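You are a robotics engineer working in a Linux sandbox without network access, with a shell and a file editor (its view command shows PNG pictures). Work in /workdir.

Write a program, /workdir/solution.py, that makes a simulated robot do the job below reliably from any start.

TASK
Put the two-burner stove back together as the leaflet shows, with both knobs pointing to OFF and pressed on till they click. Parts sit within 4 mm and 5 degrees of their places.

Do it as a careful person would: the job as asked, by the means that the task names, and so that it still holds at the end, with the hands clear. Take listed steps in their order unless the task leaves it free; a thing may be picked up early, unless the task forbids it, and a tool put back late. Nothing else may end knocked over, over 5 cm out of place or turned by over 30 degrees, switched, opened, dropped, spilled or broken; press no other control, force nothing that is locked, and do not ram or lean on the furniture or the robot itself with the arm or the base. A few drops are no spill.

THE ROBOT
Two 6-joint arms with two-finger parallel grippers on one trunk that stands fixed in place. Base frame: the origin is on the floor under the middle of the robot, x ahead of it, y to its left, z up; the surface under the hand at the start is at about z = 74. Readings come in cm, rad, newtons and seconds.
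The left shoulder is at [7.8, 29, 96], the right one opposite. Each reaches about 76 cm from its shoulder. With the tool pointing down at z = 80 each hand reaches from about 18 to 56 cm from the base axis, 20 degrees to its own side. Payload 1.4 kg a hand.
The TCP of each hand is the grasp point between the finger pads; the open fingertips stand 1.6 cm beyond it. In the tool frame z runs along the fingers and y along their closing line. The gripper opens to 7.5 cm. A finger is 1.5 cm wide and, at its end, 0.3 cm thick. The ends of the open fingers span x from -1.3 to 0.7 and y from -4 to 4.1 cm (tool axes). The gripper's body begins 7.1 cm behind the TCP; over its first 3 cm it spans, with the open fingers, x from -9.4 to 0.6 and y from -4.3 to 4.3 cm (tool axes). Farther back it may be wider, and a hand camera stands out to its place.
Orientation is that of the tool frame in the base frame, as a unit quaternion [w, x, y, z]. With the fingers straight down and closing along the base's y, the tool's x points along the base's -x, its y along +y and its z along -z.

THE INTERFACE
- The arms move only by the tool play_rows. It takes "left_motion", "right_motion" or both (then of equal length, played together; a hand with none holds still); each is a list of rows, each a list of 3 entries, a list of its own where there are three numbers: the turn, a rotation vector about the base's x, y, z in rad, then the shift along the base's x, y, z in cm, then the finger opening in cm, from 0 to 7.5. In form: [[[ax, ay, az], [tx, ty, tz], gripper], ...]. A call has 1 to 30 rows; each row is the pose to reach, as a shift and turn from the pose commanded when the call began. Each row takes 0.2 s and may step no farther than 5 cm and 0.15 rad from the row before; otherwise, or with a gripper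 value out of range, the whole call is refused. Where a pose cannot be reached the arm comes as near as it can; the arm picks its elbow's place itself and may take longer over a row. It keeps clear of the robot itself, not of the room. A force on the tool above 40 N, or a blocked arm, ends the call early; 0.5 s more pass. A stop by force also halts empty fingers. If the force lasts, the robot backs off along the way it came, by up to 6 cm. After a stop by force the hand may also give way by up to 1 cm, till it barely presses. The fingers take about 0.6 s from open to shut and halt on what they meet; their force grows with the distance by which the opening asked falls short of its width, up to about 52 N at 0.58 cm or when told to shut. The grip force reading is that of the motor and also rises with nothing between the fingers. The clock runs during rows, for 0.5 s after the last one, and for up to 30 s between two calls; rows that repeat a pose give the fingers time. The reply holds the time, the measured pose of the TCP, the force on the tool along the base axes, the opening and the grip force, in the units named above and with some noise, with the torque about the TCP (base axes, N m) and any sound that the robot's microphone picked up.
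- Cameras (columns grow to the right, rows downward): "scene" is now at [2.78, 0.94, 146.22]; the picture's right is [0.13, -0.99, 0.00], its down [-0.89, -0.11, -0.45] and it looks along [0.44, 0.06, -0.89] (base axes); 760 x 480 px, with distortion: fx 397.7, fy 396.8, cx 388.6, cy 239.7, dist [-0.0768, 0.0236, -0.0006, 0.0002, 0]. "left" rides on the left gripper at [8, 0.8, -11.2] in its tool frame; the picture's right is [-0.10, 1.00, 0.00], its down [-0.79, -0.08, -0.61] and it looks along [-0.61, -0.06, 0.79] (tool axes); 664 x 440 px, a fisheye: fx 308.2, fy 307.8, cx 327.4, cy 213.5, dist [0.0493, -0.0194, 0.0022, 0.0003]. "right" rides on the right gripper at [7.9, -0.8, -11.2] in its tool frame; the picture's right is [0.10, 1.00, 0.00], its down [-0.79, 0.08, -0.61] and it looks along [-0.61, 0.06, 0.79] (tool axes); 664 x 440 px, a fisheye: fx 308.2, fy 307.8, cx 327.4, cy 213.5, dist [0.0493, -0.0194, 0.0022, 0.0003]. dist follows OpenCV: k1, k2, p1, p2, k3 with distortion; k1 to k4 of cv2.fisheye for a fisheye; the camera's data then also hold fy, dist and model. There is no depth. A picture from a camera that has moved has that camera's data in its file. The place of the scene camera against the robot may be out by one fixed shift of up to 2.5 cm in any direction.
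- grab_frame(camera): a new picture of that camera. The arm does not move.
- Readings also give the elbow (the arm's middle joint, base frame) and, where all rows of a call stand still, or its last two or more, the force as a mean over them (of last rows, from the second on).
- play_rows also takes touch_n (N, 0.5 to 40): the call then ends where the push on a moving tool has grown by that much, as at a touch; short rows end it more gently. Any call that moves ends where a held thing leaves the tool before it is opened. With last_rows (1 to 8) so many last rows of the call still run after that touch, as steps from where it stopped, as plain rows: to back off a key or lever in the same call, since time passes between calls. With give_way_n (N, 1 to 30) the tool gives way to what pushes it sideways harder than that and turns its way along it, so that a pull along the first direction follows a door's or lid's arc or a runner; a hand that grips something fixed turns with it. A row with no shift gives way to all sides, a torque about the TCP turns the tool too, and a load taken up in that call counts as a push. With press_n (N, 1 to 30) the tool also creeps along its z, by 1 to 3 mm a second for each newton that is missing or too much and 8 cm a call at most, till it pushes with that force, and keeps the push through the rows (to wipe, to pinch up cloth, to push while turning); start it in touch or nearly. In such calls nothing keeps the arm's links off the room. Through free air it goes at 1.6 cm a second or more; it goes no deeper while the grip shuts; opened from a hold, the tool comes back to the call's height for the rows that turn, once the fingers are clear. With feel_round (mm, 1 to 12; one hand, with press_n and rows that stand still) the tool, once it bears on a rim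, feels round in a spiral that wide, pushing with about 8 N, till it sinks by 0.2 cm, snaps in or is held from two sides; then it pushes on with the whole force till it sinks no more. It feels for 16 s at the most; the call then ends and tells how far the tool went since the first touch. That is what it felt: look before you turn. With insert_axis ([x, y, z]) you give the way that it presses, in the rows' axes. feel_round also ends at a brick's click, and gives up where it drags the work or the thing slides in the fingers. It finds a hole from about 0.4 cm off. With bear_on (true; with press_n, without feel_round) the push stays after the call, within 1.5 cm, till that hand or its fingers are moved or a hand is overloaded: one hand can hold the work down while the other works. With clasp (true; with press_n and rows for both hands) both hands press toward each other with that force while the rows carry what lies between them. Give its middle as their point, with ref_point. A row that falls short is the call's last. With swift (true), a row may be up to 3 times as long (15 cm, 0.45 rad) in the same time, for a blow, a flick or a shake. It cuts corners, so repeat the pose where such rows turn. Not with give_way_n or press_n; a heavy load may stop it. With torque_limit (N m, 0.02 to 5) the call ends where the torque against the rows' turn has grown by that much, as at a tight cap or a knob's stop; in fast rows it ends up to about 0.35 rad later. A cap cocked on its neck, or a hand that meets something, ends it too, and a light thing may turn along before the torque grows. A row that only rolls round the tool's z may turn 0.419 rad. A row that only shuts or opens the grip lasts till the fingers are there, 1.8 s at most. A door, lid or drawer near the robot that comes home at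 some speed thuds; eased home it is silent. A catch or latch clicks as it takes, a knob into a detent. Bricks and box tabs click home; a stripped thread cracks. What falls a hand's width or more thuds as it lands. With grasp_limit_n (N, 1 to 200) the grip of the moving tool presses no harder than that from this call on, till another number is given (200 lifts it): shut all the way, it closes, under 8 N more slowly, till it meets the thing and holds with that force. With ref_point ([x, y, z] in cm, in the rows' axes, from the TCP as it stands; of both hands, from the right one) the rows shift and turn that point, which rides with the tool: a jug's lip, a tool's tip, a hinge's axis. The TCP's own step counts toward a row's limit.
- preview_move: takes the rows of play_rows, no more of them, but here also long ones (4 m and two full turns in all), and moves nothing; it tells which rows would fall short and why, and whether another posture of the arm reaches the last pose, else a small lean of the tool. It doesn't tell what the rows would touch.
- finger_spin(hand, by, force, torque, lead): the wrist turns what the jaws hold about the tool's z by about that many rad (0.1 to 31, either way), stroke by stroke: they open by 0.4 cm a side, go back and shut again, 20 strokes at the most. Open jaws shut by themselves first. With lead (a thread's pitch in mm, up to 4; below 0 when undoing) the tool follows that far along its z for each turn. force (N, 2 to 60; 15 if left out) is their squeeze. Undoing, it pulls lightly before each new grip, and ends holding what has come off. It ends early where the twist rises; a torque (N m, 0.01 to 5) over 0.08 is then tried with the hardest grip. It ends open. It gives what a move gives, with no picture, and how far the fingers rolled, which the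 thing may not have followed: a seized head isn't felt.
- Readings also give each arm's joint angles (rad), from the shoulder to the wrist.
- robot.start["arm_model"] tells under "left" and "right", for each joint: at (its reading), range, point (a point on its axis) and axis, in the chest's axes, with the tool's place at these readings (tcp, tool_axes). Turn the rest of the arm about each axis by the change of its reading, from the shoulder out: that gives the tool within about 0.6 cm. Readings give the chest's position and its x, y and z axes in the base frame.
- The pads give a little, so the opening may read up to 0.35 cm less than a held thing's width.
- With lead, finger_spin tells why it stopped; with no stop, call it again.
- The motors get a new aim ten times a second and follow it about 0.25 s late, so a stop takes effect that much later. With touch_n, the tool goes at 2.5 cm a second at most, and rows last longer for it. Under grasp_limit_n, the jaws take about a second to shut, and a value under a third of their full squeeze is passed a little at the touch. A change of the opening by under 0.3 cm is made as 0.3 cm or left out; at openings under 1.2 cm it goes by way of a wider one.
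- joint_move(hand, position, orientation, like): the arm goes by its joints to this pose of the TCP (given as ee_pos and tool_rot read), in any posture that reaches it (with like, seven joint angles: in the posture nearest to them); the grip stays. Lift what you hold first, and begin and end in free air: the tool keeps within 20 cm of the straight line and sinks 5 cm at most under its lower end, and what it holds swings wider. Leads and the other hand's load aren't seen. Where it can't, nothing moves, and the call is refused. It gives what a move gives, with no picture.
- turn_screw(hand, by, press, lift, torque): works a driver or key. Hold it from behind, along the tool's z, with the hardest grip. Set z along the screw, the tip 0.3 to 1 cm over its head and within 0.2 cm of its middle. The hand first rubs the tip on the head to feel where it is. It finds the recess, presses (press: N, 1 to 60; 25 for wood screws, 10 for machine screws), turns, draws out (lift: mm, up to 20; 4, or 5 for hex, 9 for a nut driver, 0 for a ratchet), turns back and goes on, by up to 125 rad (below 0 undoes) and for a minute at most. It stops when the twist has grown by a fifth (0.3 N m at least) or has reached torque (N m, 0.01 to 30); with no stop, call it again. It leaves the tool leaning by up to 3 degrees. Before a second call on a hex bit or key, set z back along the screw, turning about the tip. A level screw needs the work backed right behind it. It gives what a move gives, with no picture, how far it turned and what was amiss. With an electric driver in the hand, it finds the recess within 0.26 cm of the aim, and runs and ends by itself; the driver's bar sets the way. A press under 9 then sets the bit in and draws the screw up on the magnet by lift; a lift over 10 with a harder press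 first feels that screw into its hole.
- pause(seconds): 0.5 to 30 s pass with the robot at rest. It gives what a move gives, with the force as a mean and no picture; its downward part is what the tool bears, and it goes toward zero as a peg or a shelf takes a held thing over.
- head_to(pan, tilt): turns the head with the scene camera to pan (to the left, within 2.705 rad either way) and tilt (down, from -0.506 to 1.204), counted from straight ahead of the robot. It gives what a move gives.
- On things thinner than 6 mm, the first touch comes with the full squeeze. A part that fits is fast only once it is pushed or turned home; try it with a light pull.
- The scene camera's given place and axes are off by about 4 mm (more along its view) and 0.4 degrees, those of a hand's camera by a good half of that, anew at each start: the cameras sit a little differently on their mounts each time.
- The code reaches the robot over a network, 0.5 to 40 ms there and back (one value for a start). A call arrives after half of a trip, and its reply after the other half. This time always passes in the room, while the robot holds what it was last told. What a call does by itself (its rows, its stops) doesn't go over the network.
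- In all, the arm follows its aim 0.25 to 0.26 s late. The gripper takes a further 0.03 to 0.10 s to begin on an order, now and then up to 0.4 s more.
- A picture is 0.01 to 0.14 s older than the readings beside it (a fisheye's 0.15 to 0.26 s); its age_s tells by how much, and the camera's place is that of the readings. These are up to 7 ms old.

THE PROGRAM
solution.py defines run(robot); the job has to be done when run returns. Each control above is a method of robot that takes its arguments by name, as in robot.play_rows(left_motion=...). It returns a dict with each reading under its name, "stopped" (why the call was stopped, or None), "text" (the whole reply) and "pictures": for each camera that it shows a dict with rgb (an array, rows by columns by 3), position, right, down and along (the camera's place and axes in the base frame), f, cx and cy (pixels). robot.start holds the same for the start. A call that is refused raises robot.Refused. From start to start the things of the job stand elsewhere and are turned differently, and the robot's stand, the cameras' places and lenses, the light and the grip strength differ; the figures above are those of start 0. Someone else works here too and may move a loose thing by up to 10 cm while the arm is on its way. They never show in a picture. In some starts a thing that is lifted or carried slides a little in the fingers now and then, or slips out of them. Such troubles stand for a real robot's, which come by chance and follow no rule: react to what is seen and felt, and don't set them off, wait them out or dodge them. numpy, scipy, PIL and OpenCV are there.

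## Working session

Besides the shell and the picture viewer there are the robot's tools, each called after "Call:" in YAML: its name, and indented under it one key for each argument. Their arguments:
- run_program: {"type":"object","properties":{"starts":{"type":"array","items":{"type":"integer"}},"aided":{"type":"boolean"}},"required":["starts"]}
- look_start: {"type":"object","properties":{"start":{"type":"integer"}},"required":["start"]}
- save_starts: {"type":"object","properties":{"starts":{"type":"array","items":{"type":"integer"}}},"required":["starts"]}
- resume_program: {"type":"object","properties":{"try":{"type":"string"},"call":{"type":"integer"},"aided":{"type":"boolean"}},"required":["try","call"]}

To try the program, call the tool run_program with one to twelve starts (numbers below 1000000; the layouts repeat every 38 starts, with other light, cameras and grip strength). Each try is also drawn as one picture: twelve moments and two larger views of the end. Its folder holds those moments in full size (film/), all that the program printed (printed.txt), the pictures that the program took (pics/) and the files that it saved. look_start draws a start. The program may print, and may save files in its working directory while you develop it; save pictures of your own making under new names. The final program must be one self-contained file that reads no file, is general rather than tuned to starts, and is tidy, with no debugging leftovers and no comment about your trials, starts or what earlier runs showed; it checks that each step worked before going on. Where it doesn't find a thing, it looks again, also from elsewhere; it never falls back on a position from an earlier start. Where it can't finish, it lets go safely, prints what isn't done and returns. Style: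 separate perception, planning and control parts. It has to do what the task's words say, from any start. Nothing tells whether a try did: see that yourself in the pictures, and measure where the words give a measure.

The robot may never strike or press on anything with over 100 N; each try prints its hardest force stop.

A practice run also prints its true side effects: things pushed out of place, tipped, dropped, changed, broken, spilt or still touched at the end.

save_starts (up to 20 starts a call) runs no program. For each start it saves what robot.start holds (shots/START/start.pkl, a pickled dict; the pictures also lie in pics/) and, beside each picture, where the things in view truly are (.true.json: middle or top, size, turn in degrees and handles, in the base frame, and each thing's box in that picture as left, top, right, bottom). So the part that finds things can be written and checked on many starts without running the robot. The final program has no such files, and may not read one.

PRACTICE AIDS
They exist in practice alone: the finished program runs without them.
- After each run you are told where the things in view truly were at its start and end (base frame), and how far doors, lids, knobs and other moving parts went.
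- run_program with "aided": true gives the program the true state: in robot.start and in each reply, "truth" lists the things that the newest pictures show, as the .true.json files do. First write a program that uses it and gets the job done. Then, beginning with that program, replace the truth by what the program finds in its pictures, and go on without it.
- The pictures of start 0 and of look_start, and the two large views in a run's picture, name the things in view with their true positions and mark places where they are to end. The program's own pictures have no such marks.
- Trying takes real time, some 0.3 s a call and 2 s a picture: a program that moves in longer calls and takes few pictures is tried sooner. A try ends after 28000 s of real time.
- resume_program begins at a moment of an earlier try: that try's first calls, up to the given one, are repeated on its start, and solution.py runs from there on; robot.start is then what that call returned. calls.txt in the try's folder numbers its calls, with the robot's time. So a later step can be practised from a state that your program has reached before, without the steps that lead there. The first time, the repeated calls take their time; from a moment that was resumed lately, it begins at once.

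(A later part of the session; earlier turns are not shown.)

```bash
cd /workdir/dev; d=$(ls -d ../runs/* | tail -1); echo $d; cat $d/notes.txt | cut -c1-150 | head -90; tail -3 $d/printed.txt
```

```text
../runs/031_start45
[6,2] scene 0.00 0.67 [-0.34 -0.04  0.13 -0.05 -0.01  0.08]
[6,2] survey left pan support [56.28 59.96] 0.38 [0.38 0.37]
[6,2] survey right pan support [ 55.91 -35.91] 0.38 [0.38 0.37]
[6,2] survey large flame ring [51.61 44.25] 0.52 [ 0.52  0.05 -1.   -1.  ]
[6,2] survey small flame ring [ 50.79 -18.67] 0.54 [ 0.54  0.17 -1.   -1.  ]
[6,2] survey large burner cap [ 42.19 -20.15] 0.36 [ 0.36 -1.   -1.   -1.  ]
[6,2] survey small burner cap [41.79 47.09] 0.33 [ 0.33 -1.   -1.   -1.  ]
[6,2] survey left knob [30.81 46.28] 0.36 [ 0.36  0.32 -1.   -1.  ]
[6,2] survey right knob [ 32.92 -23.18] 0.33 [ 0.35  0.33 -1.   -1.  ]
[9,3]   candidate small burner cup Overturned [55.7  36.17 74.59] 0.69 0.46 2.01 0.63
[9,3]   candidate small burner cup Socket [50.74 43.45 75.51] 0.46 0.65 4.16 0.00
[9,3]   candidate small burner cup Socket [59.04 51.78 75.65] 0.27 0.81 0.72 0.00
[9,3]   candidate small burner cup Socket [59.86 52.36 75.04] 0.28 0.82 1.93 0.00
[9,3]   candidate small burner cup Socket [60.81 53.17 74.34] 0.26 0.77 3.58 0.00
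[9,3]   candidate small burner cup Socket [50.69 43.55 75.5 ] 0.60 0.52 9.70 0.00
[9,3]   candidate small burner cup Socket [58.94 51.73 75.65] 0.29 0.78 7.14 0.00
[9,3]   candidate small burner cup Socket [59.78 52.34 75.03] 0.28 0.79 7.67 0.00
[9,3]   candidate small burner cup Socket [60.85 53.27 74.38] 0.26 0.76 8.59 0.00
[9,3]   candidate small burner cup Socket [41.99 23.79 81.71] 0.57 0.63 3.42 0.00
[9,3]   candidate small burner cup Socket [51.03 43.63 75.22] 0.47 0.64 4.21 0.00
[9,3]   candidate small burner cup Socket [46.78 41.04 80.64] 0.58 1.00 0.24 0.00
[9,3]   candidate small burner cup Socket [40.42 25.42 84.5 ] 0.44 1.00 1.99 0.00
[9,3] == small burner cup left slide cost 2.90 tilt 0.00 w 1.30 0.00 yaws 105.00 105.00
[12,4]   candidate small burner cup Overturned [55.13 36.86 74.42] 0.86 1.00 0.43 0.85
[12,4]   candidate small burner cup Socket [55.13 36.89 73.47] 0.58 1.00 0.67 0.00
[12,4]   candidate small burner cup Socket [55.13 36.87 73.5 ] 0.59 1.00 0.36 0.00
[12,4]   candidate small burner cup Socket [41.83 46.79 75.05] 0.57 0.63 3.26 0.00
[12,4]   candidate small burner cup Socket [42.98 45.41 76.21] 0.51 1.00 6.17 0.00
[12,4]   candidate small burner cup Socket [55.13 36.9  73.46] 0.58 1.00 0.84 0.00
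[12,4]   candidate small burner cup Socket [41.86 46.7  75.06] 0.54 0.66 4.21 0.00
[12,4]   candidate small burner cup Socket [42.95 45.44 76.18] 0.51 1.00 6.27 0.00
[12,4]   candidate small burner cup Socket [55.13 36.84 73.54] 0.58 1.00 0.55 0.00
[12,4]   candidate small burner cup Socket [42.99 45.39 76.22] 0.50 1.00 6.10 0.00
[12,4]   candidate small burner cup Socket [43.1  45.26 76.33] 0.50 1.00 5.32 0.00
[12,4]   candidate small burner cup Socket [42.62 45.87 75.85] 0.47 1.00 0.67 0.00
[12,4]   candidate small burner cup Socket [55.25 36.47 74.36] 0.47 1.00 1.81 0.00
[12,4]   seen [ 0.    0.    0.   -0.57  0.69 -0.16]
[15,5]   follow Overturned [ 0.17  0.33  0.    0.02 -0.02  0.16] 0.76 0.90
[15,5]   candidate small burner cup Overturned [55.15 36.83 74.6 ] 0.76 0.90 0.33 0.73
[15,5]   candidate small burner cup Socket [55.14 36.91 73.62] 0.50 0.81 1.14 0.00
[15,5]   candidate small burner cup Socket [42.72 45.82 75.66] 0.51 0.93 0.55 0.00
[15,5]   candidate small burner cup Socket [42.68 45.87 75.63] 0.49 0.93 0.86 0.00
[15,5]   candidate small burner cup Socket [55.12 36.87 73.67] 0.49 0.81 1.26 0.00
[15,5]   candidate small burner cup Socket [55.14 36.91 73.63] 0.50 0.82 1.24 0.00
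[15,5]   candidate small burner cup Socket [42.71 45.83 75.65] 0.51 0.93 0.59 0.00
[15,5]   candidate small burner cup Socket [41.79 46.79 74.91] 0.54 0.62 3.16 0.00
[15,5]   candidate small burner cup Socket [55.8  36.5  74.96] 0.40 0.78 22.86 0.00
[15,5]   candidate small burner cup Socket [42.74 45.8  75.68] 0.51 0.93 0.53 0.00
[15,5]   candidate small burner cup Socket [43.77 44.55 76.46] 0.47 0.88 6.53 0.00
[15,5]   candidate small burner cup Socket [43.8  36.27 81.56] 0.35 1.00 4.24 0.00
[15,5]   candidate small burner cup Socket [55.2  36.78 73.84] 0.48 0.81 1.03 0.00
[15,5]   seen [ 0.    0.    0.   -0.55  0.66  0.02]
[17,5]   at it [-0.08 -0.03 -0.28  0.04 -0.04  0.21]
[19,5] == small burner cup left rest cost 6.46 tilt 8.00 w 4.60 0.00 yaws 45.00 -12.00
[22,6]   candidate small burner cup Overturned [56.   34.39 74.53] 0.58 0.88 2.36 0.64
[22,6]   candidate small burner cup Socket [42.19 45.29 75.88] 0.47 1.00 0.59 0.00
[22,6]   candidate small burner cup Socket [51.41 43.37 75.28] 0.45 0.55 3.08 0.00
[22,6]   candidate small burner cup Socket [55.9  34.41 73.71] 0.35 0.94 4.30 0.00
[22,6]   candidate small burner cup Socket [55.94 34.4  75.35] 0.32 0.96 2.25 0.00
[22,6]   candidate small burner cup Socket [51.47 43.56 75.12] 0.66 0.40 8.19 0.00
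[22,6]   candidate small burner cup Socket [42.22 45.2  75.95] 0.47 1.00 0.23 0.00
[22,6]   candidate small burner cup Socket [55.7  34.34 73.99] 0.35 0.94 7.34 0.00
[22,6]   candidate small burner cup Socket [42.09 45.6  75.65] 0.44 1.00 1.40 0.00
[22,6]   candidate small burner cup Socket [42.52 44.26 76.62] 0.43 1.00 8.93 0.00
[22,6]   candidate small burner cup Socket [51.52 43.44 75.22] 0.62 0.39 4.68 0.00
[22,6]   candidate small burner cup Socket [55.92 34.39 75.39] 0.31 0.96 2.02 0.00
[22,6]   candidate small burner cup Socket [51.37 42.45 77.05] 0.37 1.00 7.64 0.00
[22,6]   seen [ 0.    0.    0.    0.32  0.51 -0.08]
[25,7]   follow Overturned [ 0.17  0.29 -0.02 -0.17  0.19  0.21] 0.47 0.77
[25,7]   candidate small burner cup Overturned [55.6  34.48 75.07] 0.50 0.75 2.41 0.50
[25,7]   candidate small burner cup Overturned [56.   34.72 74.49] 0.46 0.75 3.65 0.46
[25,7]   candidate small burner cup Overturned [55.94 34.67 74.58] 0.45 0.75 3.19 0.44
[25,7]   candidate small burner cup Overturned [51.56 43.82 75.08] 0.07 0.43 2.81 0.03
[25,7]   candidate small burner cup Overturned [55.95 34.68 74.56] 0.46 0.75 3.29 0.44
[25,7]   candidate small burner cup Overturned [56.01 34.73 74.48] 0.45 0.75 3.71 0.46
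[25,7]   candidate small burner cup Overturned [55.59 34.48 75.09] 0.49 0.75 2.69 0.49
[25,7]   candidate small burner cup Overturned [55.93 34.67 74.59] 0.45 0.75 3.16 0.44
[25,7]   candidate small burner cup Overturned [55.58 34.47 75.11] 0.50 0.75 2.68 0.50
[25,7]   candidate small burner cup Overturned [50.24 47.2  82.02] 0.56 1.00 11.30 0.62
[25,7]   candidate small burner cup Overturned [51.5  42.95 74.94] 0.56 0.15 1.86 0.00
[25,7]   candidate small burner cup Overturned [42.11 45.53 76.4 ] 0.30 0.94 0.32 0.06
[25,7]   candidate small burner cup Socket [42.31 44.95 75.79] 0.42 0.88 4.60 0.00
[25,7]   candidate small burner cup Socket [55.82 34.64 75.68] 0.31 0.91 5.49 0.00
[25,7]   candidate small burner cup Socket [50.77 43.95 75.51] 0.37 0.66 3.92 0.00
[25,7]   candidate small burner cup Socket [55.9  34.68 75.56] 0.30 0.91 5.00 0.00
[25,7]   candidate small burner cup Socket [42.16 45.34 75.62] 0.43 0.87 0.10 0.00
[25,7]   candidate small burner cup Socket [55.58 34.28 74.22] 0.38 0.68 4.02 0.00
[25,7]   candidate small burner cup Socket [55.56 34.25 74.27] 0.40 0.67 4.77 0.00
[25,7]   candidate small burner cup Socket [55.58 34.27 74.24] 0.39 0.66 4.36 0.00
[25,7]   candidate small burner cup Socket [49.12 48.53 82.39] 0.50 1.00 2.68 0.00
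```

```bash
cd /workdir/dev; grep -v 'candidate\|survey' ../runs/031_start45/notes.txt | cut -c1-150; cat ../runs/031_start45/printed.txt | tail -3
```

```text
[6,2] scene 0.00 0.67 [-0.34 -0.04  0.13 -0.05 -0.01  0.08]
[9,3] == small burner cup left slide cost 2.90 tilt 0.00 w 1.30 0.00 yaws 105.00 105.00
[12,4]   seen [ 0.    0.    0.   -0.57  0.69 -0.16]
[15,5]   follow Overturned [ 0.17  0.33  0.    0.02 -0.02  0.16] 0.76 0.90
[15,5]   seen [ 0.    0.    0.   -0.55  0.66  0.02]
[17,5]   at it [-0.08 -0.03 -0.28  0.04 -0.04  0.21]
[19,5] == small burner cup left rest cost 6.46 tilt 8.00 w 4.60 0.00 yaws 45.00 -12.00
[22,6]   seen [ 0.    0.    0.    0.32  0.51 -0.08]
[25,7]   follow Overturned [ 0.17  0.29 -0.02 -0.17  0.19  0.21] 0.47 0.77
[25,7] SETBACK it isn't where it was 6.19
[31,8] scene 0.00 0.67 [-0.34 -0.01  0.16 -0.05 -0.01  0.06]
[37,10] == small burner cup left rest cost 6.34 tilt 15.00 w 4.60 0.00 yaws 45.03 18.00
[40,11]   seen [ 0.    0.   -0.   -0.37 -0.26  0.31]
[43,12]   follow Overturned [ 0.1   1.29  0.02  0.01 -0.05 -0.05] 0.52 0.42
[43,12]   seen [ 3.31  3.6   0.   -0.97 -0.68  0.99]
[43,12] == small burner cup left slide cost 0.96 tilt 21.00 w 1.30 0.00 yaws -29.97 -29.97
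[46,13]   seen [-3.31 -3.6  -0.    0.4  -0.02 -0.8 ]
[49,14]   follow Overturned [-0.17  0.78  0.01 -0.01  0.32  0.09] 0.57 0.80
[49,14]   seen [-3.31 -3.6  -0.    0.15  0.36 -0.45]
[51,14]   at it [ 0.2   0.11  0.15 -0.04  0.07  0.08]
[53,14] == small burner cup left rest cost 4.47 tilt 15.00 w 4.60 0.00 yaws 30.03 18.00
[56,15]   seen [ 0.    0.    0.    0.72  0.97 -0.21]
[56,15] == small burner cup left rest cost 2.63 tilt 15.00 w 4.60 0.00 yaws 0.03 18.00
[59,16]   seen [ 0.    0.    0.    0.21 -0.01 -0.37]
[63,17]   follow Overturned [-0.33  0.37  0.01 -0.14 -0.11  0.2 ] 0.50 0.75
[63,17]   seen [ 0.    0.    0.    0.35 -0.1  -0.47]
[65,17]   at it [-0.11  0.02 -0.16  0.02  0.01  0.27]
[66,17]   grip width 4.43 4.60
[69,18]       T small burner cup [58.3, 32.6, 77.2] 180
[69,18]   follow Overturned [-0.82  0.16 -0.24 -0.33 -0.24  0.09] 0.57 0.86
[69,18]   in hand [-0.82  0.16 -0.24 -0.33 -0.25  0.09]
[73,19]       T small burner cup [38.8, 1.0, 97.7] 91
[73,19]   follow Overturned [-0.08  0.04 -1.56 -0.16  0.1  -0.08] 0.54 0.85
[77,20]   offered [ 0.54 -0.09 -0.93 -0.03  0.49 -0.12] 0.59
[80,21]   offered [ 0.59 -0.11 -0.74 -0.05  0.03  0.03] 0.55
[83,22]   offered [ 0.74 -0.13 -0.76 -0.03 -0.01  0.01] 0.57
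[86,22]   taken 4.39 4.60
[92,23]       T small burner cup [31.4, -0.7, 88.6] 1
[92,23]   follow Socket [-0.05  0.3  -0.01 -0.03 -0.09  0.34] 0.71 0.71
[92,23]   stove [-0.03 -0.07 -0.27 -0.03 -0.15  0.01] 0.70 0.31
[99,24]       T small burner cup [31.4, -0.6, 81.2] 0
[99,24]   stove [-0.02 -0.04 -0.07  0.01 -0.04 -0.02] 0.68 0.27
[99,24] == small burner cup right final cost 1.57 tilt 8.00 w 4.60 0.00 yaws 45.01 30.91
[102,25]   seen [ 0.    0.   -0.    0.24 -0.04  0.03]
[105,26]   follow Socket [-1.09  1.14 -0.   -0.04 -0.   -0.15] 0.82 1.00
[105,26]   seen [ 0.    0.   -0.    0.18 -0.05 -0.11]
[107,26]   at it [ 0.13  0.08 -0.12  0.02 -0.03  0.05]
[108,26]   grip width 4.46 4.60
[111,27]       T small burner cup [31.5, -0.6, 84.0] 0
[111,27]   follow Socket [-1.49  0.8   0.01 -0.02 -0.06 -0.05] 0.72 0.78
[111,27]   in hand [-1.49  0.8   0.01 -0.02 -0.06 -0.05]
[114,28]       T small burner cup [43.4, 0.0, 89.2] 2
[114,28]   follow Socket [ 0.24 -0.18  0.01  0.04  0.04 -0.06] 0.67 0.79
[114,28]   stove [ 0.09  0.02  0.15 -0.31  0.08  0.14] 0.65 0.70
[119,29]       T small burner cup [43.8, -0.3, 83.1] 1
[119,29]   follow Socket [ 0.01 -0.24  0.    0.03  0.02 -0.04] 0.66 0.78
[119,29]   stove [-0.04 -0.05 -0.08  0.08 -0.07  0.03] 0.67 0.60
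[119,29]   servo [-0.16  0.24  0.07 -0.14  0.02  0.02]
[123,30]   follow Socket [ 0.18 -0.16 -0.01  0.04  0.02 -0.03] 0.65 0.79
[123,30]   stove [-0.03 -0.02 -0.06  0.   -0.04  0.01] 0.66 0.60
[123,30]   servo [-0.13  0.25  0.03 -0.12  0.03 -0.02]
[126,31]       T small burner cup [43.7, -0.4, 81.5] 1
[126,31]   follow Socket [ 0.14 -0.05  0.   -0.04 -0.01  0.04] 0.72 0.79
[126,31]   stove [ 0.01 -0.   -0.1   0.07 -0.09  0.02] 0.65 0.57
[126,31]   down [ 0.27 -0.3  -0.12  0.03 -0.08 -0.1 ] [3.6, 2.4, 4.4]
[131,32]   stove [-0.02 -0.   -0.04 -0.06 -0.01 -0.05] 0.69 0.59
[131,32]   follow Socket [-1.18  1.45 -0.   -0.01 -0.14 -0.01] 0.87 1.00
[131,32]   seat small burner cup [-1.18  1.45 -0.   -0.01 -0.14 -0.01]
[133,32] cpu 180.47
```

```bash
cd /workdir/dev; cp -r src src_v9; wc -l src/*; cat build.sh final.sh; cat src/0_head.py src/1_shapes.py
```

```text
   78 src/0_head.py
  324 src/1_shapes.py
  508 src/2_perception.py
  125 src/3_arm.py
  346 src/4_plan.py
  133 src/5_control.py
  421 src/6_task.py
 1935 total
#!/bin/bash
# build.sh [extra dev files] : sources + dev tail (+ extras) -> solution.py and dev/sol.py
cd /workdir/dev; cat src/[0-9]_*.py tail.py > sol.py; cat sol.py "$@" > ../solution.py; python -c "import sys; sys.path.insert(0,'/workdir'); import solution"
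#!/bin/bash
# final.sh : sources without notes -> dev/final.py
cd /workdir/dev; cat src/[0-9]_*.py | grep -v '^ *note(' > final.py; python -m pyflakes final.py 2>/dev/null; python -c "import final"; wc -l final.py
"""Reassemble the two-burner stove in the order of its leaflet.

Lengths are in cm and angles in rad. A pose is a 4 x 4 matrix. A part's frame lies in the
middle of its foot; the stove's lies in the middle of its top plate, with x toward OFF.
"""
from contextlib import suppress
from dataclasses import dataclass, field
from functools import cache, partial
from itertools import compress, product

import cv2
import numpy as np
from numpy.linalg import inv, norm
from scipy.optimize import linear_sum_assignment
from scipy.spatial.transform import Rotation

DEG = np.pi / 180
AHEAD, ACROSS, UP = np.eye(3)
SIDE = {"left": 1, "right": -1}
OTHER = {"left": "right", "right": "left"}


def turn(vector):
    return Rotation.from_rotvec(vector).as_matrix()


def turn_of(matrix):
    return Rotation.from_matrix(matrix[:3, :3]).as_rotvec()


def pose(position=(0, 0, 0), rotation=np.eye(3)):
    result = np.eye(4)
    result[:3, :3], result[:3, 3] = rotation, position
    return result


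def upright(position, yaw=0.0):
    return pose(position, turn(UP * yaw))


def carried(frame, points):
    return np.asarray(points, float) @ frame[:3, :3].T + frame[:3, 3]


def yaw_of(frame):
    return np.arctan2(frame[1, 0] - frame[0, 1], frame[0, 0] + frame[1, 1])


def lean_of(frame):
    return np.arccos(np.clip(frame[2, 2], -1, 1))


def levelled(frame):
    return upright(frame[:3, 3], yaw_of(frame))


def wrapped(angle, period=2 * np.pi):
    return (angle + period / 2) % period - period / 2


def gap(start, end):
    """Turn and shift that lead from one pose to another, in the base's axes."""
    return np.r_[turn_of(end[:3, :3] @ start[:3, :3].T), end[:3, 3] - start[:3, 3]]


def apart(one, other):
    """The level distance between two poses."""
    return norm((one - other)[:2, 3])


def nudged(frame, step):
    return pose(frame[:3, 3] + step[3:], turn(step[:3]) @ frame[:3, :3])


def raised(frame, height):
    return pose(UP * height) @ frame


# ======================================================================================
# The things: their edges as a camera sees them, and their bulk
# ======================================================================================
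# An outline has one row for each edge point: place, tangent, outward direction,
# polarity (1 if the outside is brighter, -1 if darker, 0 if either) and weight.
# A colour is red, green and blue as multiples of a drip pan's.

ALLOY, BRASS, ENAMEL, BLACK = (1.27, 1.27, 1.27), (1.4, 1.08, 0.43), (0.72, 0.72, 0.72), (0.43, 0.43, 0.43)


def circle(height, radius, eye=None, half=0, centre=(0, 0), polarity=0, weight=1.0, step=0.3):
    """A level circle; half = 1 keeps the part that faces the eye, -1 the part behind."""
    angle = np.linspace(0, 2 * np.pi, max(10, int(2 * np.pi * radius / step)), endpoint=False)
    out = np.c_[np.cos(angle), np.sin(angle), 0 * angle]
    points = np.r_[centre, height] + radius * out
    rows = np.c_[points, np.cross(UP, out), out, np.tile((polarity, weight), (len(out), 1))]
    return rows[((eye - points) * out).sum(1) * half > 0] if half else rows


def segment(start, end, out, polarity=0, weight=1.0, step=0.6):
    start, along = np.asarray(start, float), np.subtract(end, start)
    count = max(2, int(norm(along) / step))
    points = start + np.outer((np.arange(count) + 0.5) / count, along)
    return np.c_[points, np.tile(np.r_[along / norm(along), out, polarity, weight], (count, 1))]


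def post_outline(centre, radius, height, eye):
    """The foot and both flanks of a small dark post."""
    toward = eye[:2] - centre
    rows = [circle(0, radius, eye, 1, centre, polarity=1)]
    for sign in (1, -1):
        angle = np.arctan2(toward[1], toward[0]) + sign * np.arccos(min(radius / norm(toward), 1))
        out = np.array([np.cos(angle), np.sin(angle), 0])
        foot = np.r_[centre, 0.05] + radius * out
        rows.append(segment(foot, foot + UP * height, out, 1, step=height / 3.1))
    return np.vstack(rows)


@dataclass
class Box:
    low: np.ndarray
    high: np.ndarray

    def __post_init__(self):
        self.low, self.high = np.sort([self.low, self.high], axis=0).astype(float)

    def hides(self, points, eye, margin):
        ray = eye - points + 1e-9
        a, b = (self.low - margin - points) / ray, (self.high + margin - points) / ray
        enter, leave = np.minimum(a, b).max(1), np.maximum(a, b).min(1)
        return (enter < leave) & (leave > 0) & (enter < 1)

    def distance(self, points):
        return np.maximum(self.low - points, points - self.high).max(-1)

    def outline(self, eye, polarity, step=0.6):
        rows, corners = [], np.array([self.low, self.high])
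        for a, i, j in product(range(3), (0, 1), (0, 1)):
            b, c = (a + 1) % 3, (a + 2) % 3
            start, out = self.low.copy(), np.zeros(3)
            start[b], start[c], out[b], out[c] = corners[i, b], corners[j, c], 2 * i - 1, 2 * j - 1
            facing = (eye - start) * out > 0
            if facing[b] != facing[c]:
                end = np.where(np.arange(3) == a, self.high, start)
                rows.append(segment(start, end, out, polarity, step=step))
        return np.vstack(rows)


@dataclass
class Disc:
    radius: float
    bottom: float
    top: float
    centre: tuple = (0, 0)
    hollow: float = -np.inf     # radius of a round opening

    def hides(self, points, eye, margin):
        ray, start = eye - points + 1e-9, points[:, :2] - self.centre
        a, b = ((z - points[:, 2]) / ray[:, 2] for z in (self.bottom, self.top))
        enter, leave = np.maximum(np.minimum(a, b), 0), np.minimum(np.maximum(a, b), 1)
        nearest = np.clip(-(start * ray[:, :2]).sum(1) / (ray[:, :2] ** 2).sum(1), enter, leave)
        least, *ends = (norm(start + share[:, None] * ray[:, :2], axis=1) for share in (nearest, enter, leave))
        return (enter < leave) & (least < self.radius + margin) & (np.maximum(*ends) > self.hollow - margin)

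    def distance(self, points):
        radius = norm(points[..., :2] - self.centre, axis=-1)
        beside = np.maximum(radius - self.radius, self.hollow - radius)
        return np.maximum(beside, np.maximum(self.bottom - points[..., 2], points[..., 2] - self.top))


def seen_through(rows, eye, height, radius):
    """Those rows that the eye sees through a level round opening."""
    share = (height - rows[:, 2]) / (eye[2] - rows[:, 2])
    return rows[norm(rows[:, :2] + share[:, None] * (eye[:2] - rows[:, :2]), axis=1) < radius - 0.12]


class Stove:
    HALF = np.array([13.45, 23.4])
    HEIGHT = 6.2
    PIN_OFFSET = 7.38
    BORE = {"left": 1.39, "right": 1.10}
    BURNER = {side: np.array([3.23, 12.0 * sign]) for side, sign in SIDE.items()}
    STEM = {side: np.array([-10.26, 5.0 * sign]) for side, sign in SIDE.items()}
    radius = 24

    def __init__(self):
        self.pins = [burner + self.PIN_OFFSET * np.array(corner)
                     for burner in self.BURNER.values() for corner in product((1, -1), repeat=2)]
        self.solids = ([Box(np.r_[-self.HALF, -self.HEIGHT], np.r_[self.HALF, -0.25])]
                       + [Disc(1.9, 0, 1.2, centre) for centre in self.BURNER.values()]
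                       + [Disc(0.4, 0, 0.9, centre) for centre in self.pins]
                       + [Disc(0.3, 0, 1.4, centre) for centre in self.STEM.values()])

    def outline(self, eye):
        x, y = self.HALF
        rows = [post_outline(pin, 0.385, 0.55, eye) for pin in self.pins]
        for side, sign in SIDE.items():
            burner, stem = self.BURNER[side], self.STEM[side]
            rows += [segment((sign * x, -y, -0.2), (sign * x, y, -0.2), sign * AHEAD, weight=0.3),
                     segment((-x, sign * y, -0.2), (x, sign * y, -0.2), sign * ACROSS, weight=0.3),
                     circle(1.1, self.BORE[side], centre=burner, polarity=1),
                     circle(1.1, 1.87, eye, -1, burner),
                     circle(0, 1.91, eye, 1, burner, polarity=1),
                     post_outline(stem, 0.3, 1.1, eye),
                     circle(0, 0.35, centre=stem + (0, 2.737), polarity=1),
                     circle(0, 0.17, centre=stem + (-1.847, 2.275), polarity=1, weight=0.5)]
        return np.vstack(rows)


class Tray:
    HALF, FLOOR, HEIGHT, WALL = np.array([19.5, 16.0]), 0.4, 1.2, 0.5
    radius = 20

    def __init__(self):
        (x, y), top = self.HALF, self.HEIGHT
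        self.whole = Box((-x, -y, 0), (x, y, top))
        self.solids = [wall for sign in (1, -1) for wall in (Box((sign * x, -y, 0), (sign * (x - self.WALL), y, top)),
                                                             Box((-x, sign * y, 0), (x, sign * (y - self.WALL), top)))]

    def outline(self, eye):
        return self.whole.outline(eye, 0)


class Leaflet:
    """A board that leans away from the stove; its frame lies in the middle of its foot."""
    HALF, TOP, STAND = 21.0, np.array([16.7, 0, 24.0]), 2.6
    radius = np.inf

    def __init__(self):
        self.solids = [self]

    def distance(self, points):
        normal = np.cross(self.TOP, ACROSS) / norm(self.TOP)
        return np.maximum(np.abs(points[..., 1]) - self.HALF, points @ normal)

    def outline(self, eye):
        ends = [self.HALF * ACROSS, -self.HALF * ACROSS]
        return np.vstack([segment(*ends, -AHEAD)] + [segment(end, end + 0.7 * self.TOP, end / self.HALF) for end in ends])


class Trunk:
    """The beam that carries the robot's arms, and their feet, in the base frame."""
    radius = np.inf
    solids = [Box((-20, -42.5, 70), (16.8, 42.5, 89.4))] + [Disc(6, 89, 101, (6, 30 * sign)) for sign in SIDE.values()]


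class Wall:
    """The wall at the table's right end, as seen from the stove's middle."""
    radius = np.inf
    solids = [Box((-100, -120, -100), (100, -79, 100))]


class Pan:
    period = 0
    radius, height = 7.2, 1.2
    solids = [Disc(radius, 0.1, height, hollow=5.74), Disc(5.74, 0, 0.1, hollow=2.05)]

    def outline(self, eye):
        floor = np.vstack([circle(0.1, 5.74, step=0.5), circle(0.1, 2.05)])
        return np.vstack([circle(1.2, self.radius, step=0.5), circle(1.19, 6.55, step=0.5),
                          seen_through(floor, eye, 1.2, 6.55)])


@dataclass(eq=False)
class Socket:
    """A burner cup or flame ring: a band with a spigot below it and a recess on top."""
    colour: tuple
    radius: float
    height: float
    band_bottom: float
    recess_radius: float
    recess_floor: float
    period = 0

    def __post_init__(self):
        self.solids = [Disc(self.radius, self.band_bottom, self.height)]

    def outline(self, eye):
        rim = self.height - 0.05
        afar = int(eye[2] > 45)     # from afar, the shaded back of the recess is what tells the size
        floor = np.vstack([circle(self.recess_floor, self.recess_radius - 0.15, eye, -1, polarity=-afar, weight=0.4 + 0.6 * afar),
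                           circle(self.recess_floor, 0.71, polarity=afar, step=0.12)])
        return np.vstack([circle(rim, self.radius, eye, -1, step=0.15),
                          circle(rim, self.radius, eye, 1, weight=0.5),
                          circle(self.band_bottom, self.radius, eye, 1, weight=0.2),
                          circle(rim - 0.03, self.recess_radius, eye, 1, weight=0.5),
                          circle(rim - 0.03, self.recess_radius, eye, -1, polarity=afar, weight=0.5 + afar),
                          seen_through(floor, eye, rim, self.recess_radius)])


@dataclass(eq=False)
class Cap:
    radius: float
    colour, period = ENAMEL, 0
    height, band_bottom = 1.2, 0.45

    def __post_init__(self):
        self.solids = [Disc(self.radius, self.band_bottom, 1.05)]

    def outline(self, eye):
        return np.vstack([circle(1.0, self.radius, eye, -1, step=0.2),
                          circle(self.band_bottom, self.radius, eye, 1, weight=0.6, step=0.2),
                          circle(0.85, self.radius - 0.05, eye, 1, weight=0.3, step=0.2)])


class Overturned:
    """A cup, ring or cap that lies on its top, so that its spigot points up."""
    period, band_bottom = 0, 0.1

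    def __init__(self, shape, spigot_radius, spigot_length):
        self.colour, self.radius, self.height = shape.colour, shape.radius, shape.height
        self.band_top, self.bored = shape.height - spigot_length, isinstance(shape, Socket)
        self.spigot = Disc(spigot_radius, self.band_top, self.height)
        self.solids = [Disc(self.radius, 0, self.band_top), self.spigot]

    def outline(self, eye):
        rim, radius = circle(self.band_top, self.radius, step=0.25), self.spigot.radius
        return np.vstack([rim[~self.spigot.hides(rim[:, :3], eye, 0.08)],
                          circle(self.band_bottom, self.radius, eye, 1, weight=0.3),
                          circle(self.height, radius - 0.11, eye, 1, polarity=-1, step=radius / 12),
                          circle(self.band_top, radius, eye, 1, polarity=1, step=radius / 12)]
                         + [circle(self.height, 0.7, polarity=1, step=0.15)] * self.bored)


class Support:
    """A square frame with four uprights whose prongs point to its middle."""
    period = np.pi / 2
    radius, height = 8.5, 5.15
    solids = [Box(*(np.array(box) @ turn(UP * quarter * np.pi / 2).T))
              for box, quarter in product([[(7.9, -8.5, 0), (8.5, 8.5, 0.51)],
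                                           [(7.73, -0.227, 0.51), (8.48, 0.227, 5.15)],
                                           [(2.63, -0.227, 4.32), (8.48, 0.227, 5.15)]], range(4))]

    def outline(self, eye):
        rows = []
        for box in self.solids:
            edge = box.outline(eye, 1)
            hidden = [other.hides(edge[:, :3], eye, 0.08) for other in self.solids if other is not box]
            rows.append(edge[~np.any(hidden, axis=0)])
        return np.vstack(rows)


class Knob:
    """A disc with a fin along x, whose white pointer lies on the +x half."""
    colour, period = BLACK, 2 * np.pi
    radius, height = 1.8, 2.3
    fin = Box((-1.6, -0.53, 0.72), (1.6, 0.53, 2.3))
    solids = [Disc(radius, 0, 0.72), fin]

    def outline(self, eye):
        disc = np.vstack([circle(0.72, self.radius, eye, -1, polarity=1, step=0.2),
                          circle(0, self.radius, eye, 1, polarity=1, weight=0.5, step=0.2)])
        fin = self.fin.outline(eye, 0, 0.25)
        fin = fin[fin[:, 2] > 0.8]
        against_disc = self.solids[0].hides(2 * fin[:, :3] - eye, eye, 0)
        fin[:, 10] = np.where(against_disc, 0.3, 1)
        pointer = [segment((0.21, y, 2.3), (1.4, y, 2.3), np.sign(y) * ACROSS, -1, step=0.15)
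                   for y in (0.126, -0.126)]
        return np.vstack([disc[~self.fin.hides(disc[:, :3], eye, 0.08)], fin, *pointer,
                          segment((0.21, -0.06, 2.3), (0.21, 0.06, 2.3), -AHEAD, -1)])


@dataclass(eq=False)
class Fingers:
    """The two fingers in the tool's frame; the hand's camera faces their side at x = NEAR."""
    opening: float
    TIP, NEAR, FAR = 1.65, 0.63, -0.65
    FLARE = 0.72                                            # widening toward -x for each cm from the tip
    THICKNESS = ((TIP, 0.3), (-1.04, 0.77), (-3.8, 1.92))   # (z, thickness)
    solids = ()

    def outline(self, eye):
        rows = []
        for sign in (1, -1):
            inner, out = sign * (self.opening / 2 + 0.03), sign * ACROSS
            tip, bend, root = [(self.NEAR, inner + sign * thickness, z) for z, thickness in self.THICKNESS]
            near, far = (self.NEAR, inner, self.TIP), (self.FAR, inner, self.TIP)
            rows += [segment(root, bend, out, 1, 0.5, 0.25), segment(bend, tip, out, 1, 1, 0.22),
                     segment(tip, near, UP, 1, 2), segment(near, far, -out, 1, 0.5, 0.3),
                     segment(far, far - 3.6 * np.array([self.FLARE, 0, 1]), -out, 1, 0.5, 0.37)]
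        return np.vstack(rows)

    def hulls(self):
        """Convex pieces that cover what the hand's own camera sees of the gripper."""
        x, half = self.NEAR, self.opening / 2
        pieces = [[(x, y, z) for y, z in product((4.4, -4.4), (-7, -14))],
                  [(x, half + y, z) for y, z in product((2.4, -3.55), (-6, -8))]]
        blade = [(x, 0, self.TIP), (x, 0.3, self.TIP), (x, 0.77, -1), (x, 0, -6), (-6.5, 0, -6), (self.FAR, 0, self.TIP)]
        root = [(x, 0.77, -1), (x, 2.45, -5), (x, 2.45, -7), (x, 0, -7), (x, 0, -1)]
        pieces += [(np.array(piece) + half * ACROSS) * (1, sign, 1) for piece in (blade, root) for sign in (1, -1)]
        return [np.array(piece) for piece in pieces]


STOVE, TRAY, LEAFLET, TRUNK, WALL = Stove(), Tray(), Leaflet(), Trunk(), Wall()
PAN, SUPPORT, KNOB = Pan(), Support(), Knob()
CUP = {"left": Socket(ALLOY, 2.9, 2.1, 0.95, 2.38, 1.38), "right": Socket(ALLOY, 2.3, 2.1, 0.95, 1.74, 1.38)}
RING = {"left": Socket(BRASS, 3.0, 1.7, 0.6, 2.09, 0.97), "right": Socket(BRASS, 2.4, 1.7, 0.6, 1.46, 0.97)}
CAP = {"left": Cap(3.1), "right": Cap(2.5)}
OTHER_WAY_UP = {kind[side]: Overturned(kind[side], radius, length)
                for kind, radii, length in ((CUP, (1.24, 0.95), 0.95), (RING, (2.15, 1.5), 0.6), (CAP, (1.8, 1.2), 0.56))
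                for side, radius in zip(SIDE, radii)}
OTHER_WAY_UP |= {overturned: shape for shape, overturned in OTHER_WAY_UP.items()}
```

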